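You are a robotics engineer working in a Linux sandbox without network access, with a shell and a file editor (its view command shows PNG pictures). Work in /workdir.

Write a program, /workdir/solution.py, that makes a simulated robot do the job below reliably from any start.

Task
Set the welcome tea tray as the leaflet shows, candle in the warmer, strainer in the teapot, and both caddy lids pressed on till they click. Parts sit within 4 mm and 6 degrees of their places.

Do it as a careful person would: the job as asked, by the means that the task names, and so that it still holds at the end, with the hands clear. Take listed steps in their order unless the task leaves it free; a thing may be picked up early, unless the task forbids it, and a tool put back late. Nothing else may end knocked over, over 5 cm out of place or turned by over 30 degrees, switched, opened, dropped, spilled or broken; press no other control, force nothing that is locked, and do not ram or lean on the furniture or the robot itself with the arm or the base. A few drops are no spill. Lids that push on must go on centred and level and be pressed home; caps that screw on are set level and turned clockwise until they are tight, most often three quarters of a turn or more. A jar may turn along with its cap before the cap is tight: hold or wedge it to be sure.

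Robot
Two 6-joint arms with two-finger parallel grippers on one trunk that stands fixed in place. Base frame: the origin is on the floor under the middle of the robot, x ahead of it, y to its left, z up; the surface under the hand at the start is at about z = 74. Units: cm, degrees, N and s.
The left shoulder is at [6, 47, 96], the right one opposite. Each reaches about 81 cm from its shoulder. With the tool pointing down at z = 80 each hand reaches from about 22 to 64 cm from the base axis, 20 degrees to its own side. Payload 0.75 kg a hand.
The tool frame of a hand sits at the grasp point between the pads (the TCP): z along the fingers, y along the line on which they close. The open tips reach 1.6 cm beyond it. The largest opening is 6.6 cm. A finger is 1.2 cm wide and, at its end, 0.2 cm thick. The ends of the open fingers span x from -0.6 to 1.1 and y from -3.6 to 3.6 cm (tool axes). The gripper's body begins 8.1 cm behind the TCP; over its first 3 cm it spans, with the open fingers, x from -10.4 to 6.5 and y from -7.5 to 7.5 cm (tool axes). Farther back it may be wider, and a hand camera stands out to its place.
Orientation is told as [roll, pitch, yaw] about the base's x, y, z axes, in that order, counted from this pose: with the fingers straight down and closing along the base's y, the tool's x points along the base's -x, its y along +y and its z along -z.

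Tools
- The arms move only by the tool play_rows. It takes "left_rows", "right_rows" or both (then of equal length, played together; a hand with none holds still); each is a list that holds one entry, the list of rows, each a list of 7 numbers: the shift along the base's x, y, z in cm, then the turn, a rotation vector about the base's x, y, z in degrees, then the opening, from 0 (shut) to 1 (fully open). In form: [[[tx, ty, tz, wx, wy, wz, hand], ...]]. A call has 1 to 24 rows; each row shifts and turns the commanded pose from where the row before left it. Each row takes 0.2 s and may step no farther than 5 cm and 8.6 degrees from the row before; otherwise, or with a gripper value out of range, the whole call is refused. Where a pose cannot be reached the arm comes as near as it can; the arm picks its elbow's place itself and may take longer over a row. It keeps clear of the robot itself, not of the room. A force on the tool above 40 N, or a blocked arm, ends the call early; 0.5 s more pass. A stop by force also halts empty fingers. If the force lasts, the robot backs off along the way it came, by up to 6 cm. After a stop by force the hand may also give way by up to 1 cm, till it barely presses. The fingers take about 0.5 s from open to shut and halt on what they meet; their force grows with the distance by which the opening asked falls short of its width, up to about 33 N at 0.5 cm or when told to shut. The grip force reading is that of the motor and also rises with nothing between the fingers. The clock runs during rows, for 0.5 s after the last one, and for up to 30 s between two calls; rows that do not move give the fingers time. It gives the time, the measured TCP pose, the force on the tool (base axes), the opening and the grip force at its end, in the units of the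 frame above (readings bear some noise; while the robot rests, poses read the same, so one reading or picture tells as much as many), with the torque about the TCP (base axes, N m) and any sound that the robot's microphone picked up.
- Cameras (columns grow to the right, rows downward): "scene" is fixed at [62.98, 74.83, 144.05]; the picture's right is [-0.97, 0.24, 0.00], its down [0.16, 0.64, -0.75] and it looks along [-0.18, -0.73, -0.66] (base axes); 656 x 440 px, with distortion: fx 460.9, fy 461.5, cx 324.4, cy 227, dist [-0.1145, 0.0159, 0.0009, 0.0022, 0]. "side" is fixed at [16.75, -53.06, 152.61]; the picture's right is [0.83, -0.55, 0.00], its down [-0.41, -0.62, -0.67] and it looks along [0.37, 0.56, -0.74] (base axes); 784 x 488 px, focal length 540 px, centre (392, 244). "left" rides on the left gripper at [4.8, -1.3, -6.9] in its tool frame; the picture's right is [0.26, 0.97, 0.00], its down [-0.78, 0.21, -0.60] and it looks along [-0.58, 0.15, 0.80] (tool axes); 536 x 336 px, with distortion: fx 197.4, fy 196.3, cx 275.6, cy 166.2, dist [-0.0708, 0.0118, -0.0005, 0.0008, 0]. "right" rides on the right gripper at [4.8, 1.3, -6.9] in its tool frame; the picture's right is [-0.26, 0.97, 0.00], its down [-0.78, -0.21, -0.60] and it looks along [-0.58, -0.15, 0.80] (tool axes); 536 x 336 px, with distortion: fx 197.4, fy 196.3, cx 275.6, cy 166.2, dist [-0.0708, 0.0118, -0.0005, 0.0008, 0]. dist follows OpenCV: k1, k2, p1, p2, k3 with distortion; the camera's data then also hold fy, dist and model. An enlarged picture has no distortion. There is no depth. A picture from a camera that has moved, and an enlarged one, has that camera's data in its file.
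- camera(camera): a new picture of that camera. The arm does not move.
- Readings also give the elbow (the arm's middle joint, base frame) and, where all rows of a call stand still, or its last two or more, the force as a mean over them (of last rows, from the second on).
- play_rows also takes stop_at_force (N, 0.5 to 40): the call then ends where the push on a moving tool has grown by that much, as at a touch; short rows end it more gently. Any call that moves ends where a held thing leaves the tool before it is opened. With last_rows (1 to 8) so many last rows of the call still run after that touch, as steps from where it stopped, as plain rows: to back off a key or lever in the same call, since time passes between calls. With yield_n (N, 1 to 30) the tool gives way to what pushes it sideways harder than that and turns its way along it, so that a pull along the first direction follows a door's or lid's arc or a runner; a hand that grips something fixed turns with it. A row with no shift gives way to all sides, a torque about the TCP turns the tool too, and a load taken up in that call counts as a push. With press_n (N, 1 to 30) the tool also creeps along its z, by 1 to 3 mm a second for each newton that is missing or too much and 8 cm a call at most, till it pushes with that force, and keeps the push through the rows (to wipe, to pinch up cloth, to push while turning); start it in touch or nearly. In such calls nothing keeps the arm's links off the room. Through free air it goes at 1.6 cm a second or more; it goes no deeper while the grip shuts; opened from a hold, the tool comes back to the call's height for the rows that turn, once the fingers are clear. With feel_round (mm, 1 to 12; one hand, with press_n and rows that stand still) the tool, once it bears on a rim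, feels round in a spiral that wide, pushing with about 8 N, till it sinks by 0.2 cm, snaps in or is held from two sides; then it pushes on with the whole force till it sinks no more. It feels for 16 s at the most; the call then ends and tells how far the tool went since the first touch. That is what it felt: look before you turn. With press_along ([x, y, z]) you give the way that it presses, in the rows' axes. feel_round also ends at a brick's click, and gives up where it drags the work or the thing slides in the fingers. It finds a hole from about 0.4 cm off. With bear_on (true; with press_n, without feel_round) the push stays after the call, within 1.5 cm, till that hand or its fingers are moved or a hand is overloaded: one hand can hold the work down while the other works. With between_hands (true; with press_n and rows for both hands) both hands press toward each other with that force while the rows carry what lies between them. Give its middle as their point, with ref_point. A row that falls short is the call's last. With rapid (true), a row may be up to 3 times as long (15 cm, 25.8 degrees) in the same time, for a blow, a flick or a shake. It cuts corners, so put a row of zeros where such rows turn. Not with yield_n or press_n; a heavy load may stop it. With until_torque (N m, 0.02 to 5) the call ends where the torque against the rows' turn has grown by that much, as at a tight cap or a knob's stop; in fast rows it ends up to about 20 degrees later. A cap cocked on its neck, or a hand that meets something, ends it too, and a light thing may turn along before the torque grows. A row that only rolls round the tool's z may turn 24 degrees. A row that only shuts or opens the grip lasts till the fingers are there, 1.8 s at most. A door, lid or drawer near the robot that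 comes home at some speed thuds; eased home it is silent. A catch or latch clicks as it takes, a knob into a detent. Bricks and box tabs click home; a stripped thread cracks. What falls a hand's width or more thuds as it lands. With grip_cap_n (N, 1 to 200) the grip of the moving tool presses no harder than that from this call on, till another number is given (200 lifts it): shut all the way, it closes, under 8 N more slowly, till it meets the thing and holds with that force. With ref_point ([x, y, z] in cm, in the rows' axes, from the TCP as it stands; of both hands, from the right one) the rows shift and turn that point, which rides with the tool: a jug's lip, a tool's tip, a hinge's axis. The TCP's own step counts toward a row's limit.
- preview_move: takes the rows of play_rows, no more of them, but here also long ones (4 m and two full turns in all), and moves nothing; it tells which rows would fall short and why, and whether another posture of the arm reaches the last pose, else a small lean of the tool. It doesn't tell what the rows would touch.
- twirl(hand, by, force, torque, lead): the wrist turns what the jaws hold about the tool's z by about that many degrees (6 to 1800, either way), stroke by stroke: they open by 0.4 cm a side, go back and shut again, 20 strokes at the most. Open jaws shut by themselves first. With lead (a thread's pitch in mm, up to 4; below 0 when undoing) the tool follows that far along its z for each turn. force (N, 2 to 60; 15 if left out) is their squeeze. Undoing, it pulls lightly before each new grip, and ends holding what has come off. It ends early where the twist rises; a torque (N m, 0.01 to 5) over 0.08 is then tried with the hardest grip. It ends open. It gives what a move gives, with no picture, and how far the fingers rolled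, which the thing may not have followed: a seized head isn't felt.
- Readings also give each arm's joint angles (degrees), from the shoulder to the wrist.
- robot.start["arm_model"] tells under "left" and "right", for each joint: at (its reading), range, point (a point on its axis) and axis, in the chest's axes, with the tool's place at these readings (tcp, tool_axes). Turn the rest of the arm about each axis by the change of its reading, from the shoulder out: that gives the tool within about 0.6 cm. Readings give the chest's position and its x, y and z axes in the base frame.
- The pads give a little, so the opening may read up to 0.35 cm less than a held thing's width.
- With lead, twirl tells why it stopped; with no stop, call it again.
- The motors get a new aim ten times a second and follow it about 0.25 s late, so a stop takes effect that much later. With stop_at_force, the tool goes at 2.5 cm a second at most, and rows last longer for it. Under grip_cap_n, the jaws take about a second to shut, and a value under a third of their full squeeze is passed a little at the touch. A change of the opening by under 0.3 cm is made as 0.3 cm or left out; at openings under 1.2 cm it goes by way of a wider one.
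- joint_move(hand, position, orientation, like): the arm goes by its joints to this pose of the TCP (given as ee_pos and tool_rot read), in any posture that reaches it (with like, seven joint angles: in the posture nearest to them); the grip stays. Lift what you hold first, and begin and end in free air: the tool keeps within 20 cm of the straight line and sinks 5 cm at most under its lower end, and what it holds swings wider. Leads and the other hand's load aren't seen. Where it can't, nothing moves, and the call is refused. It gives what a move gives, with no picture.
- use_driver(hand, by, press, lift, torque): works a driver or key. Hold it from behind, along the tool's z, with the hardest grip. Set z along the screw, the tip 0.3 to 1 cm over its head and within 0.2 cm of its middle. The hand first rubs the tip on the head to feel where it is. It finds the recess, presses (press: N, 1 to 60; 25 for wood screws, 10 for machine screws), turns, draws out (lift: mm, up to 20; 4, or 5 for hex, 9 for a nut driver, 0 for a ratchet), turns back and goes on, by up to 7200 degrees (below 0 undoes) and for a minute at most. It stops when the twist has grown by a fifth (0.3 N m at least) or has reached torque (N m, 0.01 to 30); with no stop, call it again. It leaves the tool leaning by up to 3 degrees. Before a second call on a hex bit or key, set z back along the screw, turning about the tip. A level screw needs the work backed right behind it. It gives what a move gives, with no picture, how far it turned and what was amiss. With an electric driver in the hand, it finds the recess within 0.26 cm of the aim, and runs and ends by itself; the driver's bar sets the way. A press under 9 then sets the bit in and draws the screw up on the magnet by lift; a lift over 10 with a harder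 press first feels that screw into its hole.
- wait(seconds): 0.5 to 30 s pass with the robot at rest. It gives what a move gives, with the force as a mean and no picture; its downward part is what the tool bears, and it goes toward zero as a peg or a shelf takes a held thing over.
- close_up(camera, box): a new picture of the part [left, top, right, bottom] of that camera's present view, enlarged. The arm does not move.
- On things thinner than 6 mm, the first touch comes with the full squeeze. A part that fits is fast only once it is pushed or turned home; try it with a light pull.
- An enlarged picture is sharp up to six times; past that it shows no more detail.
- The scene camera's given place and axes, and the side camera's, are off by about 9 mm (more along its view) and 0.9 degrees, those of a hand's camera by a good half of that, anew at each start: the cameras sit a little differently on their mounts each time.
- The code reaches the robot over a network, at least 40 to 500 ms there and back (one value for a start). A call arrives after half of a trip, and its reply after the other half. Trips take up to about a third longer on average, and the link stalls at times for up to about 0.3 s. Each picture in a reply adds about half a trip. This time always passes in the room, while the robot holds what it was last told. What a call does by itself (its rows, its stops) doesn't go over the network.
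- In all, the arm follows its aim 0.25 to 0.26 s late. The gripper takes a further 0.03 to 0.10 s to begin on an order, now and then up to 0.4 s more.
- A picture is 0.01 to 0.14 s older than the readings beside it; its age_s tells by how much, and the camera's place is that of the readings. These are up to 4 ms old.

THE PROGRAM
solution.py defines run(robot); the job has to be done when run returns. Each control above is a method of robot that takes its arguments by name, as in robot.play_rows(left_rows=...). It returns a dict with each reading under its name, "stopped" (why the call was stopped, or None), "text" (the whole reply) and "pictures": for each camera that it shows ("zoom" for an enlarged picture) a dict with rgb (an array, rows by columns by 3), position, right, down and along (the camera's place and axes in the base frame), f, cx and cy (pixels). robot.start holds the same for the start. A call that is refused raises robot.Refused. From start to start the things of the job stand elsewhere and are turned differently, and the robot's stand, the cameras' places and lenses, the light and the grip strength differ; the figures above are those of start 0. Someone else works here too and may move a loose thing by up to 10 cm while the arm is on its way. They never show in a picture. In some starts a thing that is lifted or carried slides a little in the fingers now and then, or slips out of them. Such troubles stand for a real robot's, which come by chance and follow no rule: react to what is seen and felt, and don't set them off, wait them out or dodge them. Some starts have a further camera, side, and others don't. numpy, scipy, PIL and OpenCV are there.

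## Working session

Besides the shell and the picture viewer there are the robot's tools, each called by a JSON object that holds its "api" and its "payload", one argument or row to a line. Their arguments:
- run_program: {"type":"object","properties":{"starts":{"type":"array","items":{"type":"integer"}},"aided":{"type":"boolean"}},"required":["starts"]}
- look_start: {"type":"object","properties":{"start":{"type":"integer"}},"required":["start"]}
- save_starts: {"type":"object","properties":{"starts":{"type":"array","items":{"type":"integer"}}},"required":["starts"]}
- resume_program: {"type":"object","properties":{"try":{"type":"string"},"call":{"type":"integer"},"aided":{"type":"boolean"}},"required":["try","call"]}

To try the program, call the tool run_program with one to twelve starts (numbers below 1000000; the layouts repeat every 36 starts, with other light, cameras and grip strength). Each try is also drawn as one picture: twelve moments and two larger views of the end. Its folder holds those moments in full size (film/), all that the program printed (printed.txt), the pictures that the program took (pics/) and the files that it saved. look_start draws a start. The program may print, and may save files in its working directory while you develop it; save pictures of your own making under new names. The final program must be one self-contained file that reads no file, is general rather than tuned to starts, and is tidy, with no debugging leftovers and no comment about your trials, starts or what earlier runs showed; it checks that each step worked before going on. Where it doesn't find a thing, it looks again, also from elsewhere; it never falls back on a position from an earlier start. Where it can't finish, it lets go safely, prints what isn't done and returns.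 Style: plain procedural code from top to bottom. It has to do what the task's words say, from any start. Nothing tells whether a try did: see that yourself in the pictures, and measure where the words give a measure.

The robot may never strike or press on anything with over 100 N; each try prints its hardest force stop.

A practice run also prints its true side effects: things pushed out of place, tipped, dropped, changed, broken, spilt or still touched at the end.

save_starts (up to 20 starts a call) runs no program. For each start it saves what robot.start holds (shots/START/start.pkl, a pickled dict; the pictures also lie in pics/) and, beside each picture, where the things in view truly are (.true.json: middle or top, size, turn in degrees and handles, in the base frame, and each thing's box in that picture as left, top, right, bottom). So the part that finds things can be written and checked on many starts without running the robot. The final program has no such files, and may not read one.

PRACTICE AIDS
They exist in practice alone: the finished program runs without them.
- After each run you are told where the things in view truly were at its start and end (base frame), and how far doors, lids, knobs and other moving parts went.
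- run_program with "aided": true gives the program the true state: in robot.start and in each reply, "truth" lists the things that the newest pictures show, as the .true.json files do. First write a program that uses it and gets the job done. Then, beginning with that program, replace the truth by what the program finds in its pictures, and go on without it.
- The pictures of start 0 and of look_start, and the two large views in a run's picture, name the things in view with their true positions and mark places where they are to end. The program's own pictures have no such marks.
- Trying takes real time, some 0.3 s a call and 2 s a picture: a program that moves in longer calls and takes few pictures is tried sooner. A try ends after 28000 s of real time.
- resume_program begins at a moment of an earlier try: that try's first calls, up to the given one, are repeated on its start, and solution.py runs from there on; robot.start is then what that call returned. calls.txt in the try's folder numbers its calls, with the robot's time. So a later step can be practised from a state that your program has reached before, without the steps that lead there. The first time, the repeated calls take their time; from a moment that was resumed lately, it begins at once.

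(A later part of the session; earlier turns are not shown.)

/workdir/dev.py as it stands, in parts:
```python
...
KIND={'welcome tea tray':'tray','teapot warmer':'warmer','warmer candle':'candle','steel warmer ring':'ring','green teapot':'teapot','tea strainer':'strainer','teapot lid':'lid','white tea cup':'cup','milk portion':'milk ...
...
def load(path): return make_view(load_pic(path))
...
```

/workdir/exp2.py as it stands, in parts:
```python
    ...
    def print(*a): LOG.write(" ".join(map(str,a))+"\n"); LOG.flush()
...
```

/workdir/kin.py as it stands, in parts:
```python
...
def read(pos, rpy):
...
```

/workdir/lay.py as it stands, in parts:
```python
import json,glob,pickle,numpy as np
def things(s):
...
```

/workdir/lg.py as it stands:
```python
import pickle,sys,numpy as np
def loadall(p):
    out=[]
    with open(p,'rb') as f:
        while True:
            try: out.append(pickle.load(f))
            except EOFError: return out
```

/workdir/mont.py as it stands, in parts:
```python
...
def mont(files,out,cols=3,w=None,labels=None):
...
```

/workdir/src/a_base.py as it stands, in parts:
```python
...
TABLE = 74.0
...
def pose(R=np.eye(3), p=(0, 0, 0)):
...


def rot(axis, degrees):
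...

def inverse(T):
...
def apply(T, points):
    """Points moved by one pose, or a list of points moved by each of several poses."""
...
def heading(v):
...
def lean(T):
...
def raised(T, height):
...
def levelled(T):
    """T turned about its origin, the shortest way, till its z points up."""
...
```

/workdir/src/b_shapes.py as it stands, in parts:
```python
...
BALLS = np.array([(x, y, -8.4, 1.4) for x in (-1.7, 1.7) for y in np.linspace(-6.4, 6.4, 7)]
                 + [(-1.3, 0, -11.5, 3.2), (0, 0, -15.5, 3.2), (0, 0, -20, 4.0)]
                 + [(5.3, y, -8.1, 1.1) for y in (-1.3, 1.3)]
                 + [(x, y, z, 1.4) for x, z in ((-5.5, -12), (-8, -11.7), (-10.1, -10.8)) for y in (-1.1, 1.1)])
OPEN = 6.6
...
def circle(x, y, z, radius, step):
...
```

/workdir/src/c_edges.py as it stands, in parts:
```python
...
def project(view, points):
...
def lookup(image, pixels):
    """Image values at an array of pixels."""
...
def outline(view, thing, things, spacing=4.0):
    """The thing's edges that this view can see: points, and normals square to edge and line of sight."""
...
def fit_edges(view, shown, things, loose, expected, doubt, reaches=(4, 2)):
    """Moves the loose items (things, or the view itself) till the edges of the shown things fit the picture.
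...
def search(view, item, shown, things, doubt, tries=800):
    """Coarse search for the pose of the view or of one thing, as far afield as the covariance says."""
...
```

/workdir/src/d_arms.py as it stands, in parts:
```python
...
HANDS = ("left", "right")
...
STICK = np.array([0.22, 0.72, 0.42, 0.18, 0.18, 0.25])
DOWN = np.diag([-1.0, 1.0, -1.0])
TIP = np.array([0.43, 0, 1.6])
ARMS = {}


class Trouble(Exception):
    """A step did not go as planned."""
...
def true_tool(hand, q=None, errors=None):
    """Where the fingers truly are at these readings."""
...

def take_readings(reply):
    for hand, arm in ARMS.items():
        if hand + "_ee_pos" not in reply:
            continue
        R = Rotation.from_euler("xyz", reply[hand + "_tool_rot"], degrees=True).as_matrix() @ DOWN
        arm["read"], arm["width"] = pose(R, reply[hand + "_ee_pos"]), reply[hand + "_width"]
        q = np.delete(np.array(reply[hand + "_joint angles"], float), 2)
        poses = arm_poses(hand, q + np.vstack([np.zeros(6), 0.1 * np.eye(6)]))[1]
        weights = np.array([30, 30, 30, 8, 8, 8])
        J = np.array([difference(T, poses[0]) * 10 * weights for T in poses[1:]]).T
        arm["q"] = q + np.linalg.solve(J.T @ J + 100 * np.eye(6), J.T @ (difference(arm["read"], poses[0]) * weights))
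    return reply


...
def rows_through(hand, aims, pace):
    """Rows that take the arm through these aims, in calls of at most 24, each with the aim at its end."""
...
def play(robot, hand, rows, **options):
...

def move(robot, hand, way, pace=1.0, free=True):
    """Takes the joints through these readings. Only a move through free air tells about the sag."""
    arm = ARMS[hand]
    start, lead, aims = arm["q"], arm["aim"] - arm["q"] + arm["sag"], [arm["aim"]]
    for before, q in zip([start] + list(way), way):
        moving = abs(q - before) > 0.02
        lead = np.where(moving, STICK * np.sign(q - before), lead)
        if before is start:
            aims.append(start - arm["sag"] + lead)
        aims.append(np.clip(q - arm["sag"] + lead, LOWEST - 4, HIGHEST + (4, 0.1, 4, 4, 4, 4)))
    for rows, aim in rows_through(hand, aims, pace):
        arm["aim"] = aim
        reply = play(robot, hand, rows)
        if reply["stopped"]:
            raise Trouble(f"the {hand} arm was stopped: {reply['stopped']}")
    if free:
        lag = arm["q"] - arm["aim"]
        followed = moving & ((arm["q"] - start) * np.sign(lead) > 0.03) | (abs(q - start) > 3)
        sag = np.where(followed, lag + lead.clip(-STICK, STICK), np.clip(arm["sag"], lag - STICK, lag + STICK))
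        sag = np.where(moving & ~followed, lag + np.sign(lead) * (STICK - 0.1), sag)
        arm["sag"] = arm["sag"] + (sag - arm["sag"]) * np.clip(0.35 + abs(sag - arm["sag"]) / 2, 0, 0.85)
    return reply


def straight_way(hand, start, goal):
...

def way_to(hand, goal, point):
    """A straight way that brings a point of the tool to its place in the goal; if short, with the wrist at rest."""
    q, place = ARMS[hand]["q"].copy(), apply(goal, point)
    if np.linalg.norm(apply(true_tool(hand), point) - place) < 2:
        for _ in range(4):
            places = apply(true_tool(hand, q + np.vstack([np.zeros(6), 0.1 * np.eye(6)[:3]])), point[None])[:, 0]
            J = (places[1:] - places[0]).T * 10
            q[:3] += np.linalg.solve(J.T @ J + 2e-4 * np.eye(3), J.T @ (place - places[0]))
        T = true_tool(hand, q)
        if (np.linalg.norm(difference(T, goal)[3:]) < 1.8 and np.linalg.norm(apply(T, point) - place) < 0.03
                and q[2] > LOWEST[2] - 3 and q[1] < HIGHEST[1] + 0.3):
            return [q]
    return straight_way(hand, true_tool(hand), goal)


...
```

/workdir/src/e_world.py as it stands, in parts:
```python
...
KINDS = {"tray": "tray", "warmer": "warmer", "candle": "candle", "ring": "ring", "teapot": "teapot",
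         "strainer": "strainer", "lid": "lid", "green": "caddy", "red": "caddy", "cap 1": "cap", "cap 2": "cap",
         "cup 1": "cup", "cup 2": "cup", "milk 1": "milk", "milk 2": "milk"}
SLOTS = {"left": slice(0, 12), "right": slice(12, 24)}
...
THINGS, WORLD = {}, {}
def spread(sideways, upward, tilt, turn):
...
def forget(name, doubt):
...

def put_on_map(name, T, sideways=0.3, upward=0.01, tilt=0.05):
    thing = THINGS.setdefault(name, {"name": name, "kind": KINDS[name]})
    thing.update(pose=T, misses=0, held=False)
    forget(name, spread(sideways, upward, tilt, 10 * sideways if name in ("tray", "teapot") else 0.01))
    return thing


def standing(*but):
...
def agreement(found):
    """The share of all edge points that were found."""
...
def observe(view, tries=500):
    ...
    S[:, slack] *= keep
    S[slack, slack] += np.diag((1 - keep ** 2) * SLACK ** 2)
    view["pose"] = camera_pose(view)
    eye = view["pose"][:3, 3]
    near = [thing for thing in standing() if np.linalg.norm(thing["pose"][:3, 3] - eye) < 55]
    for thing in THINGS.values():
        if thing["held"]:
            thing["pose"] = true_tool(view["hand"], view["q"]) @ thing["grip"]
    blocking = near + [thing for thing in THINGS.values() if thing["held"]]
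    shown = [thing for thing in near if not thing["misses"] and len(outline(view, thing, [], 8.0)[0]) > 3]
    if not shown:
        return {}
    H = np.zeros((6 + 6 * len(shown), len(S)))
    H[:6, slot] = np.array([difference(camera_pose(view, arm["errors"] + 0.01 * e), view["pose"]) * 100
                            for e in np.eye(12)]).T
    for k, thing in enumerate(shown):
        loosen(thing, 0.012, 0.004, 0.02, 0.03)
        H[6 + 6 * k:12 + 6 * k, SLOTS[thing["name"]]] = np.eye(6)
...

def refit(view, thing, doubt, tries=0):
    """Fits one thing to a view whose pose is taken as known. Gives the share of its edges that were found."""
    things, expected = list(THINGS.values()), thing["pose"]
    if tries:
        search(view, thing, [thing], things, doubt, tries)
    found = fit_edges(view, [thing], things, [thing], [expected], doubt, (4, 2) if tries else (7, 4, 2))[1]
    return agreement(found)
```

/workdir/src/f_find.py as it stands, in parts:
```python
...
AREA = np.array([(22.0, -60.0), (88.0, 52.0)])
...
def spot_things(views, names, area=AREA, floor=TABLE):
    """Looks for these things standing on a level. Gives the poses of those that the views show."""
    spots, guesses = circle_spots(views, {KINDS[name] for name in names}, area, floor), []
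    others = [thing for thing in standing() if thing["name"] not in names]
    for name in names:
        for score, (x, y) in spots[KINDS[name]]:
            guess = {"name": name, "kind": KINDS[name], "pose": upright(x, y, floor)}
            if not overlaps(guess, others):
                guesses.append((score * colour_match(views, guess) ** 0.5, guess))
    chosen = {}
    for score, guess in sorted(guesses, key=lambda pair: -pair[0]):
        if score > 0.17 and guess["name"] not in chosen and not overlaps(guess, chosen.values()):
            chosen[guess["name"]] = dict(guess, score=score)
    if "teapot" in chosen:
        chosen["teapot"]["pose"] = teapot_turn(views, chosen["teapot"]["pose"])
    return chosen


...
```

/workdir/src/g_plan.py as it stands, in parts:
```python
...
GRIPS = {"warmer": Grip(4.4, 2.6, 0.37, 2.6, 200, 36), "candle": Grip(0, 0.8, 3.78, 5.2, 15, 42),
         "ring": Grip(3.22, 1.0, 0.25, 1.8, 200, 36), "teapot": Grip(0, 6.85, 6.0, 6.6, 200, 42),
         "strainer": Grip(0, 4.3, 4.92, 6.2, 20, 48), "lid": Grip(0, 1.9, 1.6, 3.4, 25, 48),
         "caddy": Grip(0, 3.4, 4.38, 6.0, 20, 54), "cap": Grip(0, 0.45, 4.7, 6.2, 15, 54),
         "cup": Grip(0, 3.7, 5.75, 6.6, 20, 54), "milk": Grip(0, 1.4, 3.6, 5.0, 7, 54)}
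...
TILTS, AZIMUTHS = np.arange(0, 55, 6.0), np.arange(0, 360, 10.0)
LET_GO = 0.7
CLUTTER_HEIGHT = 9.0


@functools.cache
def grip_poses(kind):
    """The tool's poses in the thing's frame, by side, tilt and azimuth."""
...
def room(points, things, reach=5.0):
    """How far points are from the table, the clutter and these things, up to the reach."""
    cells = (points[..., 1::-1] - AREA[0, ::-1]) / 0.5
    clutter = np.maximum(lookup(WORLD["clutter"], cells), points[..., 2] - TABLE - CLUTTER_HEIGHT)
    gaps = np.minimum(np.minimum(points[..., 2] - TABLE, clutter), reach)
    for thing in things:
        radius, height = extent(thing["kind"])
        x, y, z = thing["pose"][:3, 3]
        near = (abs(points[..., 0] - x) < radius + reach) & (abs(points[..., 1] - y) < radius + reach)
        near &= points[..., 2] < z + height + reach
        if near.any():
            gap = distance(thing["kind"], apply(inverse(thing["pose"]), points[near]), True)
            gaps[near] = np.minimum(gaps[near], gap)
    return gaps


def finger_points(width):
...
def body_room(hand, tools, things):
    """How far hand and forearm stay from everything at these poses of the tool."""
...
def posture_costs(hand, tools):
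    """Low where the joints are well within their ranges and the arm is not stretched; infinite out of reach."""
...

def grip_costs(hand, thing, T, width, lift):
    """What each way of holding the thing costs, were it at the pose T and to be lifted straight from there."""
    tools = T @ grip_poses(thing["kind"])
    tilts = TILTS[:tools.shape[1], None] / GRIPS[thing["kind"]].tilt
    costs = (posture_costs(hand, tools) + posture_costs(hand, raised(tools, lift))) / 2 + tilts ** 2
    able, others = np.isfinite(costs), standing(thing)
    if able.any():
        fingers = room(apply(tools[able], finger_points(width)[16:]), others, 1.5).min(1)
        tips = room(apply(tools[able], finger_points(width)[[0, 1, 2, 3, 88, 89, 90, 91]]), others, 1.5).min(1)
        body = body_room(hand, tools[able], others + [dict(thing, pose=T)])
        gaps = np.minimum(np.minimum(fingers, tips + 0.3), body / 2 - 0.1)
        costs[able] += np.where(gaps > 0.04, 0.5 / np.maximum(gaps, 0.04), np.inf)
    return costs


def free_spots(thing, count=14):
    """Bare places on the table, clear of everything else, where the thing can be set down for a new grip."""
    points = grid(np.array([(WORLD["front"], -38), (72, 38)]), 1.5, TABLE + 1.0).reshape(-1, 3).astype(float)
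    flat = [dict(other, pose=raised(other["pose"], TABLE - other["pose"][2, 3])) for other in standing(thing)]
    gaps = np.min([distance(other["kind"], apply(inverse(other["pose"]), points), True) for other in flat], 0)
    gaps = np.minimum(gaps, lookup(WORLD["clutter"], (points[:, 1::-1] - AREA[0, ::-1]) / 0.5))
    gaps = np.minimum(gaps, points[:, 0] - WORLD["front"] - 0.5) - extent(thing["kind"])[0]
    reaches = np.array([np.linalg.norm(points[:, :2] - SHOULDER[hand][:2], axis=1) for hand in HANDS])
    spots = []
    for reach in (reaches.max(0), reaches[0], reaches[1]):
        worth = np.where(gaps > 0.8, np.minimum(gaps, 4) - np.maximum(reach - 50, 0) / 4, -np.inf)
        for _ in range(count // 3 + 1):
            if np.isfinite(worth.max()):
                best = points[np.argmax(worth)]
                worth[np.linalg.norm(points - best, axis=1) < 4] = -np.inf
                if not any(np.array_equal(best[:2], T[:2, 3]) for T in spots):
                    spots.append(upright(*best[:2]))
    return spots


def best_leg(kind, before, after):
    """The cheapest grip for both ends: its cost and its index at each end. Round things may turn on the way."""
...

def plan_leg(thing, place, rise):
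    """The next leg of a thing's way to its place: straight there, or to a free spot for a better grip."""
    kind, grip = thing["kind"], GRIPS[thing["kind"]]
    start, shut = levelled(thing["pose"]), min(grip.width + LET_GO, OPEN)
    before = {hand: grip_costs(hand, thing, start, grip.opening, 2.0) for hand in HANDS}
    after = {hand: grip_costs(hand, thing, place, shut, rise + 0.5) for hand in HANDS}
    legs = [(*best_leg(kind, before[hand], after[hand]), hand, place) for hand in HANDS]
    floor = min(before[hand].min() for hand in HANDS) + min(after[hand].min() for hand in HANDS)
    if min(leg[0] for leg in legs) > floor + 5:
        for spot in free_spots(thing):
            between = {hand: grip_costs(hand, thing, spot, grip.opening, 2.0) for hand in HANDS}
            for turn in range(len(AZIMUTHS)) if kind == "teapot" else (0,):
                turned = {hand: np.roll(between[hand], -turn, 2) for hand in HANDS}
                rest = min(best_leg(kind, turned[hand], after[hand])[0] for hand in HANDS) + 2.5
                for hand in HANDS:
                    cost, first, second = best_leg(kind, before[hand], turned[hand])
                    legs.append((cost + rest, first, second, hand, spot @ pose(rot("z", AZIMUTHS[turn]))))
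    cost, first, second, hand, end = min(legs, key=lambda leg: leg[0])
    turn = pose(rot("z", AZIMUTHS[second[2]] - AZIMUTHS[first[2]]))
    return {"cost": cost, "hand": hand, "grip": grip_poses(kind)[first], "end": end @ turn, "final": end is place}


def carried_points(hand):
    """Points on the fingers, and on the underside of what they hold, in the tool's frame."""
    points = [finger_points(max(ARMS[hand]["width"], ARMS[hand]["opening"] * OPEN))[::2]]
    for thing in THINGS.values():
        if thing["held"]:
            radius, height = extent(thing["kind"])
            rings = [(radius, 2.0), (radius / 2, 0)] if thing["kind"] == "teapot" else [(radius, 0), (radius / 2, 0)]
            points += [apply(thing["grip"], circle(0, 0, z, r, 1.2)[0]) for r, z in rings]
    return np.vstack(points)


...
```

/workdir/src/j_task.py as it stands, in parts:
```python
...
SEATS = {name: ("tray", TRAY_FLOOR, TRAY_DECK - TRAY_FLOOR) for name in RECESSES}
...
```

```bash
cd /workdir; export OMP_NUM_THREADS=1 OPENBLAS_NUM_THREADS=1; python3 - <<'E'
from dev import *
from lg import *
S=loadall('/workdir/runs/013_start1/snaps.pkl'); M=loadall('/workdir/runs/013_start1/moves.pkl')
v=[s for s in S if s['call']<=176][-1]
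ARMS.update(v['arms']); THINGS.update(v['things']); WORLD.update(v['world'])
print(WORLD['front'],ARMS['right']['errors'])
for m in M:
    if 173<=m['call']<=186:
        r=m['r']; q=np.delete(np.array(r['right_joint angles']),2); T=true_tool('right',q)
        B=apply(T,BALLS[:,:3]); k=np.argmin(B[:,2]-BALLS[:,3])
        print(m['call'],q,(q-m['aims']['right']).round(1),T[:3,3],'tilt %.0f az %.0f'%(180-lean(T),heading(T[:,2])),BALLS[k],B[k],r['right_contact_force'],[k for k in r if 'leant' in k])
print('wrist',T[:3,3]-20*T[:3,2],'elbow',r['right_elbow'])
# shares
for s in (1,2,16):
    S=loadall(f'/workdir/runs/013_start{s}/snaps.pkl'); L=[]
    for v in S:
        if v['found']:
            for n,(sh,c) in v['found'].items():
                if c>=20: L.append((round(sh,2),c,n,v['call']))
    L.sort(); print(s,len(L),np.percentile([l[0] for l in L],[1,5,25,50]),L[:22])
E
```

```text
26.0 [-0.2  -0.51  0.2  -0.98 -1.19  3.5   0.38  0.03 -0.28 -0.2  -0.39  0.18]
173 [ 80.6  55.4  68.5 -52.6  79.5 119.1] [-0.3  0.8  0.4  0.7  0.2 -0.9] [29.45 -0.22 79.68] tilt 54 az -20 [ 5.3  1.3 -8.1  1.1] [20.82  4.32 80.19] [-2.1, -10.3, 3.9] []
175 [ 80.4  58.3  66.4 -53.   79.1 119.9] [ 0.4  0.5  0.7  0.3 -0.2 -0.1] [29.73  0.06 77.98] tilt 54 az -20 [ 5.3  1.3 -8.1  1.1] [21.11  4.63 78.44] [-2.0, -11.3, 4.5] []
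176 [ 80.4  58.3  66.4 -52.9  79.1 119.9] [ 0.4  0.4 -0.7  0.4 -0.2 -0.1] [29.71  0.05 77.95] tilt 54 az -20 [ 5.3  1.3 -8.1  1.1] [21.1   4.62 78.43] [-2.2, -9.4, 3.5] []
177 [ 80.4  58.3  66.3 -52.9  79.1 119.9] [ 0.5  0.5 -1.1  0.4 -0.2 -0.1] [29.72  0.1  77.99] tilt 54 az -20 [ 5.3  1.3 -8.1  1.1] [21.11  4.67 78.47] [-1.1, 4.5, 1.4] ['the right wrist leant on something, up to 7 N']
178 [ 80.4  58.4  66.3 -52.9  79.2 119.9] [ 0.6 -2.1  1.1  0.4 -0.1 -0.1] [29.72  0.04 77.92] tilt 54 az -21 [ 5.3  1.3 -8.1  1.1] [21.11  4.62 78.38] [-2.7, -12.1, 6.5] ['the right wrist leant on something, up to 7 N']
179 [ 80.4  58.5  66.  -52.9  79.3 119.7] [ 0.7 -4.2  1.9  0.4  0.  -0.3] [29.74  0.12 77.96] tilt 54 az -21 [ 5.3  1.3 -8.1  1.1] [21.12  4.7  78.42] [-2.6, -10.7, 4.2] ['the right wrist leant on something, up to 5 N']
180 [ 80.4  58.5  66.  -52.9  79.2 119.7] [ 0.7 -5.2 -0.4  1.3  2.2 -2.8] [29.74  0.15 77.94] tilt 54 az -20 [ 5.3  1.3 -8.1  1.1] [21.12  4.72 78.42] [0.8, 6.1, 2.3] ['the right wrist leant on something, up to 9 N']
182 [ 80.4  58.5  66.  -52.9  79.1 119.7] [ 0.7 -6.6 -1.6  2.3  3.8 -4.9] [29.74  0.18 77.93] tilt 54 az -20 [ 5.3  1.3 -8.1  1.1] [21.11  4.74 78.41] [0.2, 5.0, 1.7] ['the right wrist leant on something, up to 9 N']
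183 [ 80.4  58.5  66.  -53.1  79.3 119.7] [ 0.8 -7.9 -2.8  3.1  5.6 -7. ] [29.78  0.14 78.  ] tilt 54 az -20 [ 5.3  1.3 -8.1  1.1] [21.16  4.71 78.44] [0.0, -3.3, 3.3] ['the right wrist leant on something, up to 7 N']
184 [ 80.4  58.5  66.  -53.1  79.4 119.8] [ 0.8 -9.2 -4.   3.7  7.6 -9.1] [29.78  0.11 78.02] tilt 54 az -21 [ 5.3  1.3 -8.1  1.1] [21.17  4.69 78.45] [-0.4, 2.3, 2.4] ['the right wrist leant on something, up to 5 N']
185 [ 80.4  58.5  66.  -53.1  79.5 119.8] [ 0.8 -9.2 -4.   3.7  7.7 -9.1] [29.78  0.08 78.04] tilt 54 az -21 [ 5.3  1.3 -8.1  1.1] [21.17  4.67 78.45] [-1.3, -2.2, 3.6] ['the right wrist leant on something, up to 6 N']
186 [ 80.3  57.4  65.1 -52.5  81.8 117.2] [ 0.7 -6.2 -5.5  3.5  8.3 -9.4] [29.86  0.01 79.56] tilt 55 az -22 [ 5.3  1.3 -8.1  1.1] [21.29  4.68 79.89] [-0.8, -2.4, -4.7] ['the right wrist leant on something, up to 6 N']
wrist [14.74  6.14 91.13] elbow [10.78, -18.89, 107.21]
1 210 [0.1  0.25 0.73 0.8 ] [(0.06, 32, 'strainer', 172), (0.09, 109, 'strainer', 127), (0.1, 31, 'strainer', 166), (0.1, 172, 'strainer', 114), (0.11, 50, 'strainer', 133), (0.12, 140, 'lid', 133), (0.16, 53, 'lid', 172), (0.16, 96, 'strainer', 125), (0.17, 70, 'strainer', 130), (0.22, 45, 'lid', 166), (0.24, 32, 'strainer', 169), (0.27, 43, 'cup 1', 159), (0.32, 27, 'warmer', 174), (0.36, 36, 'lid', 169), (0.44, 24, 'teapot', 199), (0.54, 20, 'teapot', 169), (0.56, 23, 'teapot', 127), (0.58, 21, 'warmer', 172), (0.58, 26, 'ring', 166), (0.58, 39, 'cup 2', 159), (0.58, 39, 'ring', 172), (0.59, 25, 'teapot', 133)]
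2 419 [0.02 0.09 0.52 0.75] [(0.02, 23, 'strainer', 232), (0.02, 27, 'lid', 179), (0.02, 35, 'lid', 223), (0.02, 35, 'strainer', 184), (0.02, 39, 'lid', 225), (0.02, 40, 'strainer', 230), (0.03, 20, 'strainer', 235), (0.03, 29, 'lid', 177), (0.03, 30, 'lid', 230), (0.03, 30, 'strainer', 186), (0.03, 32, 'lid', 228), (0.03, 33, 'strainer', 179), (0.03, 39, 'strainer', 228), (0.04, 34, 'strainer', 177), (0.05, 51, 'lid', 341), (0.06, 36, 'strainer', 225), (0.06, 40, 'lid', 189), (0.07, 27, 'strainer', 223), (0.07, 56, 'lid', 346), (0.08, 56, 'lid', 334), (0.09, 32, 'lid', 343), (0.09, 54, 'lid', 336)]
16 351 [0.24 0.34 0.56 0.75] [(0.15, 23, 'cap 1', 265), (0.18, 29, 'cap 1', 303), (0.22, 29, 'cap 2', 265), (0.24, 29, 'strainer', 265), (0.24, 35, 'cap 1', 321), (0.24, 48, 'warmer', 174), (0.26, 21, 'warmer', 120), (0.27, 35, 'cap 1', 306), (0.3, 33, 'cap 1', 296), (0.31, 27, 'red', 275), (0.31, 34, 'cap 1', 298), (0.31, 38, 'cap 1', 327), (0.31, 38, 'cap 1', 330), (0.32, 54, 'warmer', 167), (0.33, 25, 'cap 2', 260), (0.34, 35, 'cap 1', 323), (0.34, 43, 'warmer', 296), (0.34, 55, 'warmer', 172), (0.35, 29, 'strainer', 260), (0.35, 55, 'warmer', 169), (0.35, 215, 'red', 241), (0.36, 52, 'warmer', 216)]
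```

```bash
cd /workdir; export OMP_NUM_THREADS=1 OPENBLAS_NUM_THREADS=1; python3 - <<'E'
from dev import *
ims=[]
for n in ('scene','side'):
    v=load(f'start0/pics/000_{n}.png')
    im=np.clip((v['rgb']/255.)**0.55*255,0,255).astype(np.uint8).copy()
    for x,z,c in((18,83.3,(255,0,0)),(14,83.3,(0,255,0)),(26,74,(0,0,255))):
        P=np.c_[np.full(25,x),np.linspace(-60,60,25),np.full(25,z)]
        for u in project(v,P): cv2.circle(im,(int(u[0]),int(u[1])),2,c,-1)
    ims.append(Image.fromarray(im))
mont(ims,'pics/plat.png',2,760,['scene','side'])
E
```

```text
(no output)
```

View /workdir/pics/plat.png

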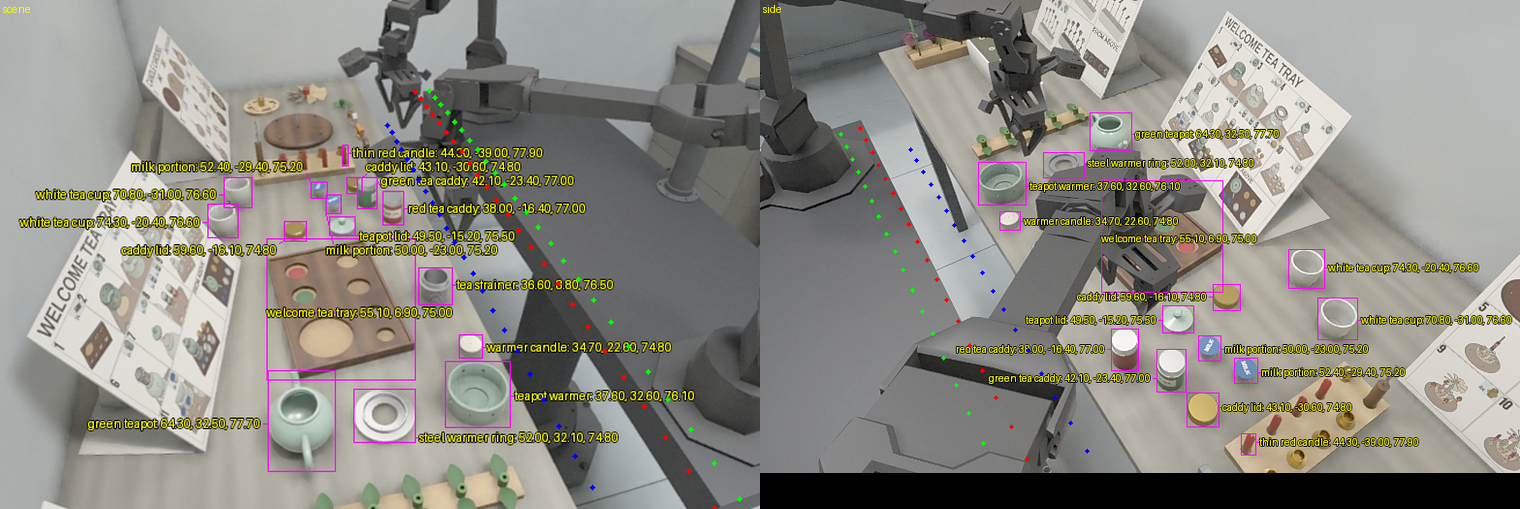

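```bash
cd /workdir; export OMP_NUM_THREADS=1 OPENBLAS_NUM_THREADS=1; python3 - <<'E'
from dev import *
from lg import *
from lay import things
for s,h,a,b in((2,'right',181,191),(1,'left',44,55),(2,'left',44,56)):
    M=loadall(f'/workdir/runs/013_start{s}/moves.pkl')
    for m in M:
        if a<=m['call']<=b:
            r=m['r']; q=np.delete(np.array(r[h+'_joint angles']),2)
            print(s,m['call'],m['name'],[k for k in m['k'] if 'rows' not in k][:1],q,(q-m['aims'][h]).round(1),r[h+'_ee_pos'],bool(r['stopped']))
import collections
D=collections.defaultdict(list)
for s in range(36):
    for t in things(s):
        if t['name'] not in KIND: D[t['name']].append(t['centre'][:2]+[t['foot_top_z'][1]]+t['size'])
for k,v in D.items():
    v=np.array(v)
    if v[:,2].max()>81: print(k,len(v),v.min(0),v.max(0))
E
```

```text
2 181 play_rows [] [40.5 59.3 49.6  5.8 37.  -9.8] [ 0.2  2.5 -0.1  0.2  0.4 -0.2] [57.28, -1.68, 80.0] False
2 182 play_rows [] [40.4 59.3 49.1  5.5 36.9 -9.7] [ 0.2  2.5  0.4 -0.1  0.3 -0.1] [57.55, -1.57, 80.4] False
2 183 play_rows [] [40.5 60.  48.4  5.5 37.1 -9.6] [-0.2  0.3  0.5 -0.1  0.5 -0. ] [57.54, -1.53, 79.92] False
2 185 play_rows ['press_n'] [ 40.4  59.9  50.6   6.2  34.  -10.1] [-0.3  0.2  2.7  0.6 -2.6 -0.5] [57.48, -1.57, 79.14] True
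2 187 play_rows ['grip_cap_n'] [ 40.4  59.9  50.8   6.5  33.7 -10.1] [0.  1.7 0.3 0.3 0.  0.1] [57.45, -1.54, 79.1] False
2 188 play_rows [] [40.4 55.7 50.2  5.8 39.1 -9.6] [ 0.   2.8  1.1  0.3 -0.1 -0.6] [57.32, -1.65, 83.49] False
2 190 play_rows [] [40.4 53.  48.   4.7 44.1 -8.3] [ 0.   2.7  1.1 -0.3 -0.2  0.1] [57.39, -1.79, 87.23] False
2 191 joint_move ['hand'] [40.4 53.  47.3  4.7 44.7 -8.3] [ 0.   2.7  0.4 -0.3  0.4  0.1] [57.45, -1.69, 87.65] False
1 44 play_rows [] [ 38.3  53.7  54.4  -4.   73.9 -47.1] [ 0.2  2.7 -0.3 -0.   0.3 -0.3] [50.39, 13.58, 79.76] False
1 45 play_rows [] [ 38.5  54.6  54.   -4.   73.7 -47. ] [-0.1  0.3  1.2 -0.   0.1 -0.2] [50.36, 13.47, 79.08] False
1 47 play_rows ['press_n'] [ 38.4  55.9  52.7  -3.2  74.7 -47.2] [-0.2  1.6 -0.1  0.8  1.1 -0.4] [50.19, 13.41, 78.41] True
1 49 play_rows ['grip_cap_n'] [ 38.4  55.9  52.7  -3.3  74.6 -47.2] [ 0.1  1.9  0.3 -0.2 -0.1 -0.1] [50.22, 13.43, 78.42] False
1 50 play_rows [] [ 38.4  52.9  51.3  -3.2  79.4 -47.2] [ 0.1  2.8  1.2 -0.1 -0.5 -0.1] [50.09, 13.51, 82.04] False
1 52 play_rows [] [ 38.4  50.6  48.4  -3.3  84.9 -47.1] [ 0.1  2.6  1.5 -0.2 -0.5 -0.3] [50.01, 13.58, 85.83] False
1 53 joint_move ['hand'] [ 38.4  50.6  47.4  -3.2  85.8 -47.1] [ 0.1  2.6  0.5 -0.1  0.4 -0.3] [50.08, 13.49, 86.35] False
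1 54 play_rows [] [ 41.4  24.5 110.7  -2.2  40.1  -7.8] [-0.2  0.4 -0.2 -0.2  0.2  0. ] [36.79, 20.54, 79.6] False
2 44 play_rows [] [ 36.6  55.7  51.4  10.2  62.4 -37.1] [-0.2  2.9 -0.1  0.1  0.2 -0.4] [52.75, 8.38, 79.83] False
2 45 play_rows [] [ 36.6  55.2  52.1  10.2  62.  -37. ] [-0.3  2.8  0.4  0.1 -0.2 -0.3] [52.67, 8.46, 79.95] False
2 46 play_rows [] [ 36.7  56.1  51.1   9.9  62.3 -36.7] [-0.2  0.7  1.1 -0.2  0.1  0. ] [52.79, 8.34, 79.5] False
2 48 play_rows ['press_n'] [ 36.6  55.2  54.   10.3  59.1 -37.9] [-0.3 -0.2  4.   0.2 -3.1 -1.2] [52.78, 8.49, 79.08] False
2 50 play_rows ['grip_cap_n'] [ 36.6  55.2  54.9  10.4  58.8 -37.9] [-0.   2.   1.5  0.  -0.3 -0.1] [52.49, 8.7, 78.56] False
2 51 play_rows [] [ 36.6  51.7  55.8   9.5  62.6 -35.9] [-0.   2.5  3.5 -0.4 -1.2  0.9] [51.93, 9.31, 81.42] False
2 53 play_rows [] [ 36.6  48.9  53.7   9.1  67.7 -35.1] [-0.   2.5  3.8 -0.3 -1.3  0.8] [51.81, 9.34, 85.27] False
2 54 joint_move ['hand'] [ 36.6  48.8  50.6   9.3  69.3 -35.7] [-0.   2.4  0.7 -0.1  0.3  0.2] [52.41, 8.76, 87.08] False
2 55 play_rows [] [56.9 46.9 69.1  2.5 51.  -0.1] [-0.2  2.   0.6 -0.1 -0.3 -0.1] [36.82, -1.46, 79.53] False
```

```bash
cd /workdir; cp -r src old/src_013; python3 - <<'E'
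import re
def sub(path,a,b,n=1):
    s=open(path).read(); assert s.count(a)>=1,(path,a); open(path,'w').write(s.replace(a,b) if n==0 else s.replace(a,b,n))
# ---- arms
sub('src/d_arms.py','''DOWN = np.diag([-1.0, 1.0, -1.0])
TIP = np.array([0.43, 0, 1.6])
ARMS = {}
''','''STIFFNESS = np.array([0.75, 4.6, 4.0, 0.18, 0.65, 0.18])  # N m per degree
DOWN = np.diag([-1.0, 1.0, -1.0])
ARMS, SOUNDS = {}, []
''')
sub('src/d_arms.py','''def take_readings(reply):
''','''def take_readings(reply):
    if reply.get("heard"):
        SOUNDS.append(str(reply["heard"]))
''')
sub('src/d_arms.py','''def move(robot, hand, way, pace=1.0, free=True):''','''def aim_through(robot, hand, aims, pace):
    for rows, aim in rows_through(hand, [ARMS[hand]["aim"]] + aims, pace):
        ARMS[hand]["aim"] = aim
        reply = play(robot, hand, rows)
        if reply["stopped"]:
            raise Trouble(f"the {hand} arm was {reply['stopped']}")
    return reply


def move(robot, hand, way, pace=1.0, free=True):''')
sub('src/d_arms.py','''arm["aim"] - arm["q"] + arm["sag"], [arm["aim"]]''','''arm["aim"] - arm["q"] + arm["sag"], []''')
sub('src/d_arms.py','''    for rows, aim in rows_through(hand, aims, pace):
        arm["aim"] = aim
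        reply = play(robot, hand, rows)
        if reply["stopped"]:
            raise Trouble(f"the {hand} arm was stopped: {reply['stopped']}")
    if free:''','''    aim_through(robot, hand, aims, pace)
    if free:''')
sub('src/d_arms.py','''0, 0.85)
    return reply
''','''0, 0.85)
''')
sub('src/d_arms.py','''def way_to(hand, goal, point):''','''def levers(hand, q, point):
    """A point of the tool: its place, and how far it goes for one degree of each joint."""
    places = apply(true_tool(hand, q + np.vstack([np.zeros(6), 0.1 * np.eye(6)])), point[None])[:, 0]
    return places[0], (places[1:] - places[0]).T * 10


def push_offsets(hand, q, point, force):
    """How far beyond their readings the joints are to be told to go for a push straight down at this point."""
    return -np.degrees(levers(hand, q, point)[1][2]) / 100 * force / STIFFNESS


def rise_by(robot, hand, height, pace=0.5):
    move(robot, hand, straight_way(hand, true_tool(hand), raised(true_tool(hand), height)), pace)


def way_to(hand, goal, point):''')
sub('src/d_arms.py','''            places = apply(true_tool(hand, q + np.vstack([np.zeros(6), 0.1 * np.eye(6)[:3]])), point[None])[:, 0]
            J = (places[1:] - places[0]).T * 10
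            q[:3] += np.linalg.solve(J.T @ J + 2e-4 * np.eye(3), J.T @ (place - places[0]))''','''            here, J = levers(hand, q, point)
            q[:3] += np.linalg.solve(J[:, :3].T @ J[:, :3] + 2e-4 * np.eye(3), J[:, :3].T @ (place - here))''')
# ---- world
sub('src/e_world.py','''def put_on_map(name, T, sideways=0.3, upward=0.01, tilt=0.05):
    thing = THINGS.setdefault(name, {"name": name, "kind": KINDS[name]})
    thing.update(pose=T, misses=0, held=False)
    forget(name, spread(sideways, upward, tilt, 10 * sideways if name in ("tray", "teapot") else 0.01))
    return thing
''','''def put_on_map(name, T, sideways=0.3, upward=0.01, tilt=0.05, beside=None):
    """Enters a thing with so much doubt; beside another thing, on top of the doubt about where that one is."""
    thing = THINGS.setdefault(name, {"name": name, "kind": KINDS[name], "seat": None, "clicked": False})
    thing.update(pose=T, lost=False, held=False, askew=tilt > 1)
    forget(name, np.zeros((6, 6)))
    if beside not in (None, name):
        own, other = (slice(SLOTS[each].start, SLOTS[each].start + 2) for each in (name, beside))
        WORLD["doubt"][own] = WORLD["doubt"][other]
        WORLD["doubt"][:, own] = WORLD["doubt"][:, other]
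    turn = 15 * sideways if name in ("tray", "teapot") else 0.01
    WORLD["doubt"][SLOTS[name], SLOTS[name]] += spread(sideways, upward, tilt, turn)
    return thing


def held_thing():
    return next((thing for thing in THINGS.values() if thing["held"]), None)
''')
sub('src/e_world.py','''    blocking = near + [thing for thing in THINGS.values() if thing["held"]]
    shown = [thing for thing in near if not thing["misses"] and len(outline(view, thing, [], 8.0)[0]) > 3]''','''    blocking = [thing for thing in THINGS.values() if not thing["lost"]]
    shown = [thing for thing in near if not thing["lost"] and len(outline(view, thing, [], 8.0)[0]) > 3]''')
s=open('src/e_world.py').read(); s=s[:s.index('def refit')]+'''def refit(views, thing, doubt, tries=0):
    """Fits one thing to views whose poses are taken as known. Gives the share of its edges that were found."""
    things, found = [other for other in THINGS.values() if not other["lost"]], {}
    for k, view in enumerate(views):
        expected = thing["pose"]
        if tries and not found:
            search(view, thing, [thing], things, doubt, tries)
        doubt, shares = fit_edges(view, [thing], things, [thing], [expected], doubt)
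        doubt = doubt + spread(0.15, 0.05, 0.1, 0.1)
        found.update({k: share for share in shares.values()})
    return agreement(found)
'''; open('src/e_world.py','w').write(s)
sub('src/f_find.py','''for thing in standing() if thing["name"] not in names]''','''for thing in standing() if thing["name"] not in names and not thing["lost"]]''')
# ---- plan
sub('src/g_plan.py','''CLUTTER_HEIGHT = 9.0
''','''CLUTTER_HEIGHT = 9.0
# The robot's own stand reaches this far ahead and this high.
STAND = (21.0, 85.0)
''')
sub('src/g_plan.py','''    """How far points are from the table, the clutter and these things, up to the reach."""
    cells = (points[..., 1::-1] - AREA[0, ::-1]) / 0.5
    clutter = np.maximum(lookup(WORLD["clutter"], cells), points[..., 2] - TABLE - CLUTTER_HEIGHT)
    gaps = np.minimum(np.minimum(points[..., 2] - TABLE, clutter), reach)
''','''    """How far points are from the table, the stand, the clutter (taller at the back) and these things."""
    ahead, high = points[..., 0], points[..., 2] - TABLE
    clutter = lookup(WORLD["clutter"], (points[..., 1::-1] - AREA[0, ::-1]) / 0.5)
    clutter = np.maximum(clutter, high - CLUTTER_HEIGHT - 2 * (ahead - 75).clip(0))
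    stand = np.maximum(ahead - STAND[0], points[..., 2] - STAND[1])
    gaps = np.minimum(np.minimum(high, clutter), np.minimum(stand, reach))
''')
s=open('src/g_plan.py').read()
a=s.index('def grip_costs'); b=s.index('def free_spots')
s=s[:a]+'''def riders(thing):
    """What stays in or on a thing while it is carried: the candle, or a lid that has clicked."""
    return [other for other in THINGS.values() if other["seat"] and SEATS[other["seat"]][0] == thing["name"]
            and (other["kind"] == "candle" or other["clicked"])]


def hold_costs(hand, tools, width, lift, others, own=(), margin=0.04):
    """What these poses of the tool cost, with the fingers so far open, and to be left straight upward."""
    costs = (posture_costs(hand, tools) + posture_costs(hand, raised(tools, lift))) / 2
    able = np.isfinite(costs)
    if able.any():
        points = apply(tools[able], finger_points(width))
        fingers = room(points.reshape(len(points), 2, -1, 3)[:, :, 16:], others, 1.5).min((1, 2))
        tips = room(points.reshape(len(points), 2, -1, 3)[:, :, :16], others, 1.5).min((1, 2))
        body = body_room(hand, tools[able], others + list(own))
        gaps = np.minimum(np.minimum(fingers, tips + 0.15), body / 2 - 0.1)
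        costs[able] += np.where(gaps > margin, 0.5 / np.maximum(gaps, 0.04) + 50 * (0.04 - gaps).clip(0), np.inf)
    return costs


def grip_costs(hand, thing, T, width, lift):
    """What each way of holding the thing costs, were it at the pose T and to be lifted straight from there."""
    tools, others = T @ grip_poses(thing["kind"]), standing(thing, *riders(thing))
    tilts = TILTS[:tools.shape[1], None] / GRIPS[thing["kind"]].tilt
    return hold_costs(hand, tools, width, lift, others, [dict(thing, pose=T)]) + tilts ** 2


def release_width(thing):
    return min(GRIPS[thing["kind"]].width + LET_GO, OPEN)


'''+s[b:]
a=s.index('def plan_leg'); b=s.index('def carried_points')
s=s[:a]+'''def plan_leg(thing, place, rise, detour=False):
    """The next leg of a thing's way to its place: straight there, or to a free spot for a better grip."""
    kind, grip = thing["kind"], GRIPS[thing["kind"]]
    before = {hand: grip_costs(hand, thing, levelled(thing["pose"]), grip.opening, 2.0) for hand in HANDS}
    after = {hand: grip_costs(hand, thing, place, release_width(thing), rise + 0.5) for hand in HANDS}
    legs = [(*best_leg(kind, before[hand], after[hand] + (np.inf if detour else 0)), hand, place) for hand in HANDS]
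    floor = min(before[hand].min() for hand in HANDS) + min(after[hand].min() for hand in HANDS)
    if detour or min(leg[0] for leg in legs) > floor + 5:
        for spot in free_spots(thing):
            between = {hand: grip_costs(hand, thing, spot, grip.opening, 2.0) for hand in HANDS}
            for turn in range(len(AZIMUTHS)) if kind == "teapot" else (0,):
                turned = {hand: np.roll(between[hand], -turn, 2) for hand in HANDS}
                rest = min(best_leg(kind, turned[hand], after[hand])[0] for hand in HANDS) + 2.5
                for hand in HANDS:
                    cost, first, second = best_leg(kind, before[hand], turned[hand])
                    legs.append((cost + (min(rest, 40) if detour else rest), first, second, hand,
                                 spot @ pose(rot("z", AZIMUTHS[turn]))))
    cost, first, second, hand, end = min(legs, key=lambda leg: leg[0])
    return {"cost": cost, "hand": hand, "grip": grip_poses(kind)[first], "spot": None if end is place else end}


def plan_end(thing, places, rise, any_turn):
    """Which of these places suits the grip on a held thing best, and turned which way. None if none does."""
    turns = pose(rot("z", np.arange(0, 360, 5.0) if any_turn else np.zeros(1)))
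    ends = (np.array(places)[:, None] @ turns).reshape(-1, 4, 4)
    costs = hold_costs(thing["hand"], ends @ inverse(thing["grip"]), release_width(thing), rise + 0.5,
                       standing(*riders(thing)), margin=-0.2)
    return ends[costs.argmin()] if np.isfinite(costs.min()) else None


'''+s[b:]
open('src/g_plan.py','w').write(s)
E
python3 - <<'E'
import sys; sys.path.insert(0,'/workdir')
import os; os.chdir('/workdir')
from dev import *
print(finger_points(4.0).shape); print(finger_points(4.0).reshape(2,-1,3)[0,:17])
E
```

```text
(176, 3)
[[-0.12 -1.95  1.6 ]
 [ 0.98 -1.95  1.6 ]
 [ 0.98 -2.15  1.6 ]
 [-0.12 -2.15  1.6 ]
 [-0.12 -2.05  1.6 ]
 [ 0.43 -1.95  1.6 ]
 [ 0.98 -2.05  1.6 ]
 [ 0.43 -2.15  1.6 ]
 [-0.34 -2.01  1.  ]
 [ 1.09 -2.01  1.  ]
 [ 1.09 -2.43  1.  ]
 [-0.34 -2.43  1.  ]
 [-0.34 -2.22  1.  ]
 [ 0.37 -2.01  1.  ]
 [ 1.09 -2.22  1.  ]
 [ 0.37 -2.43  1.  ]
 [-0.61 -2.07  0.3 ]]
```

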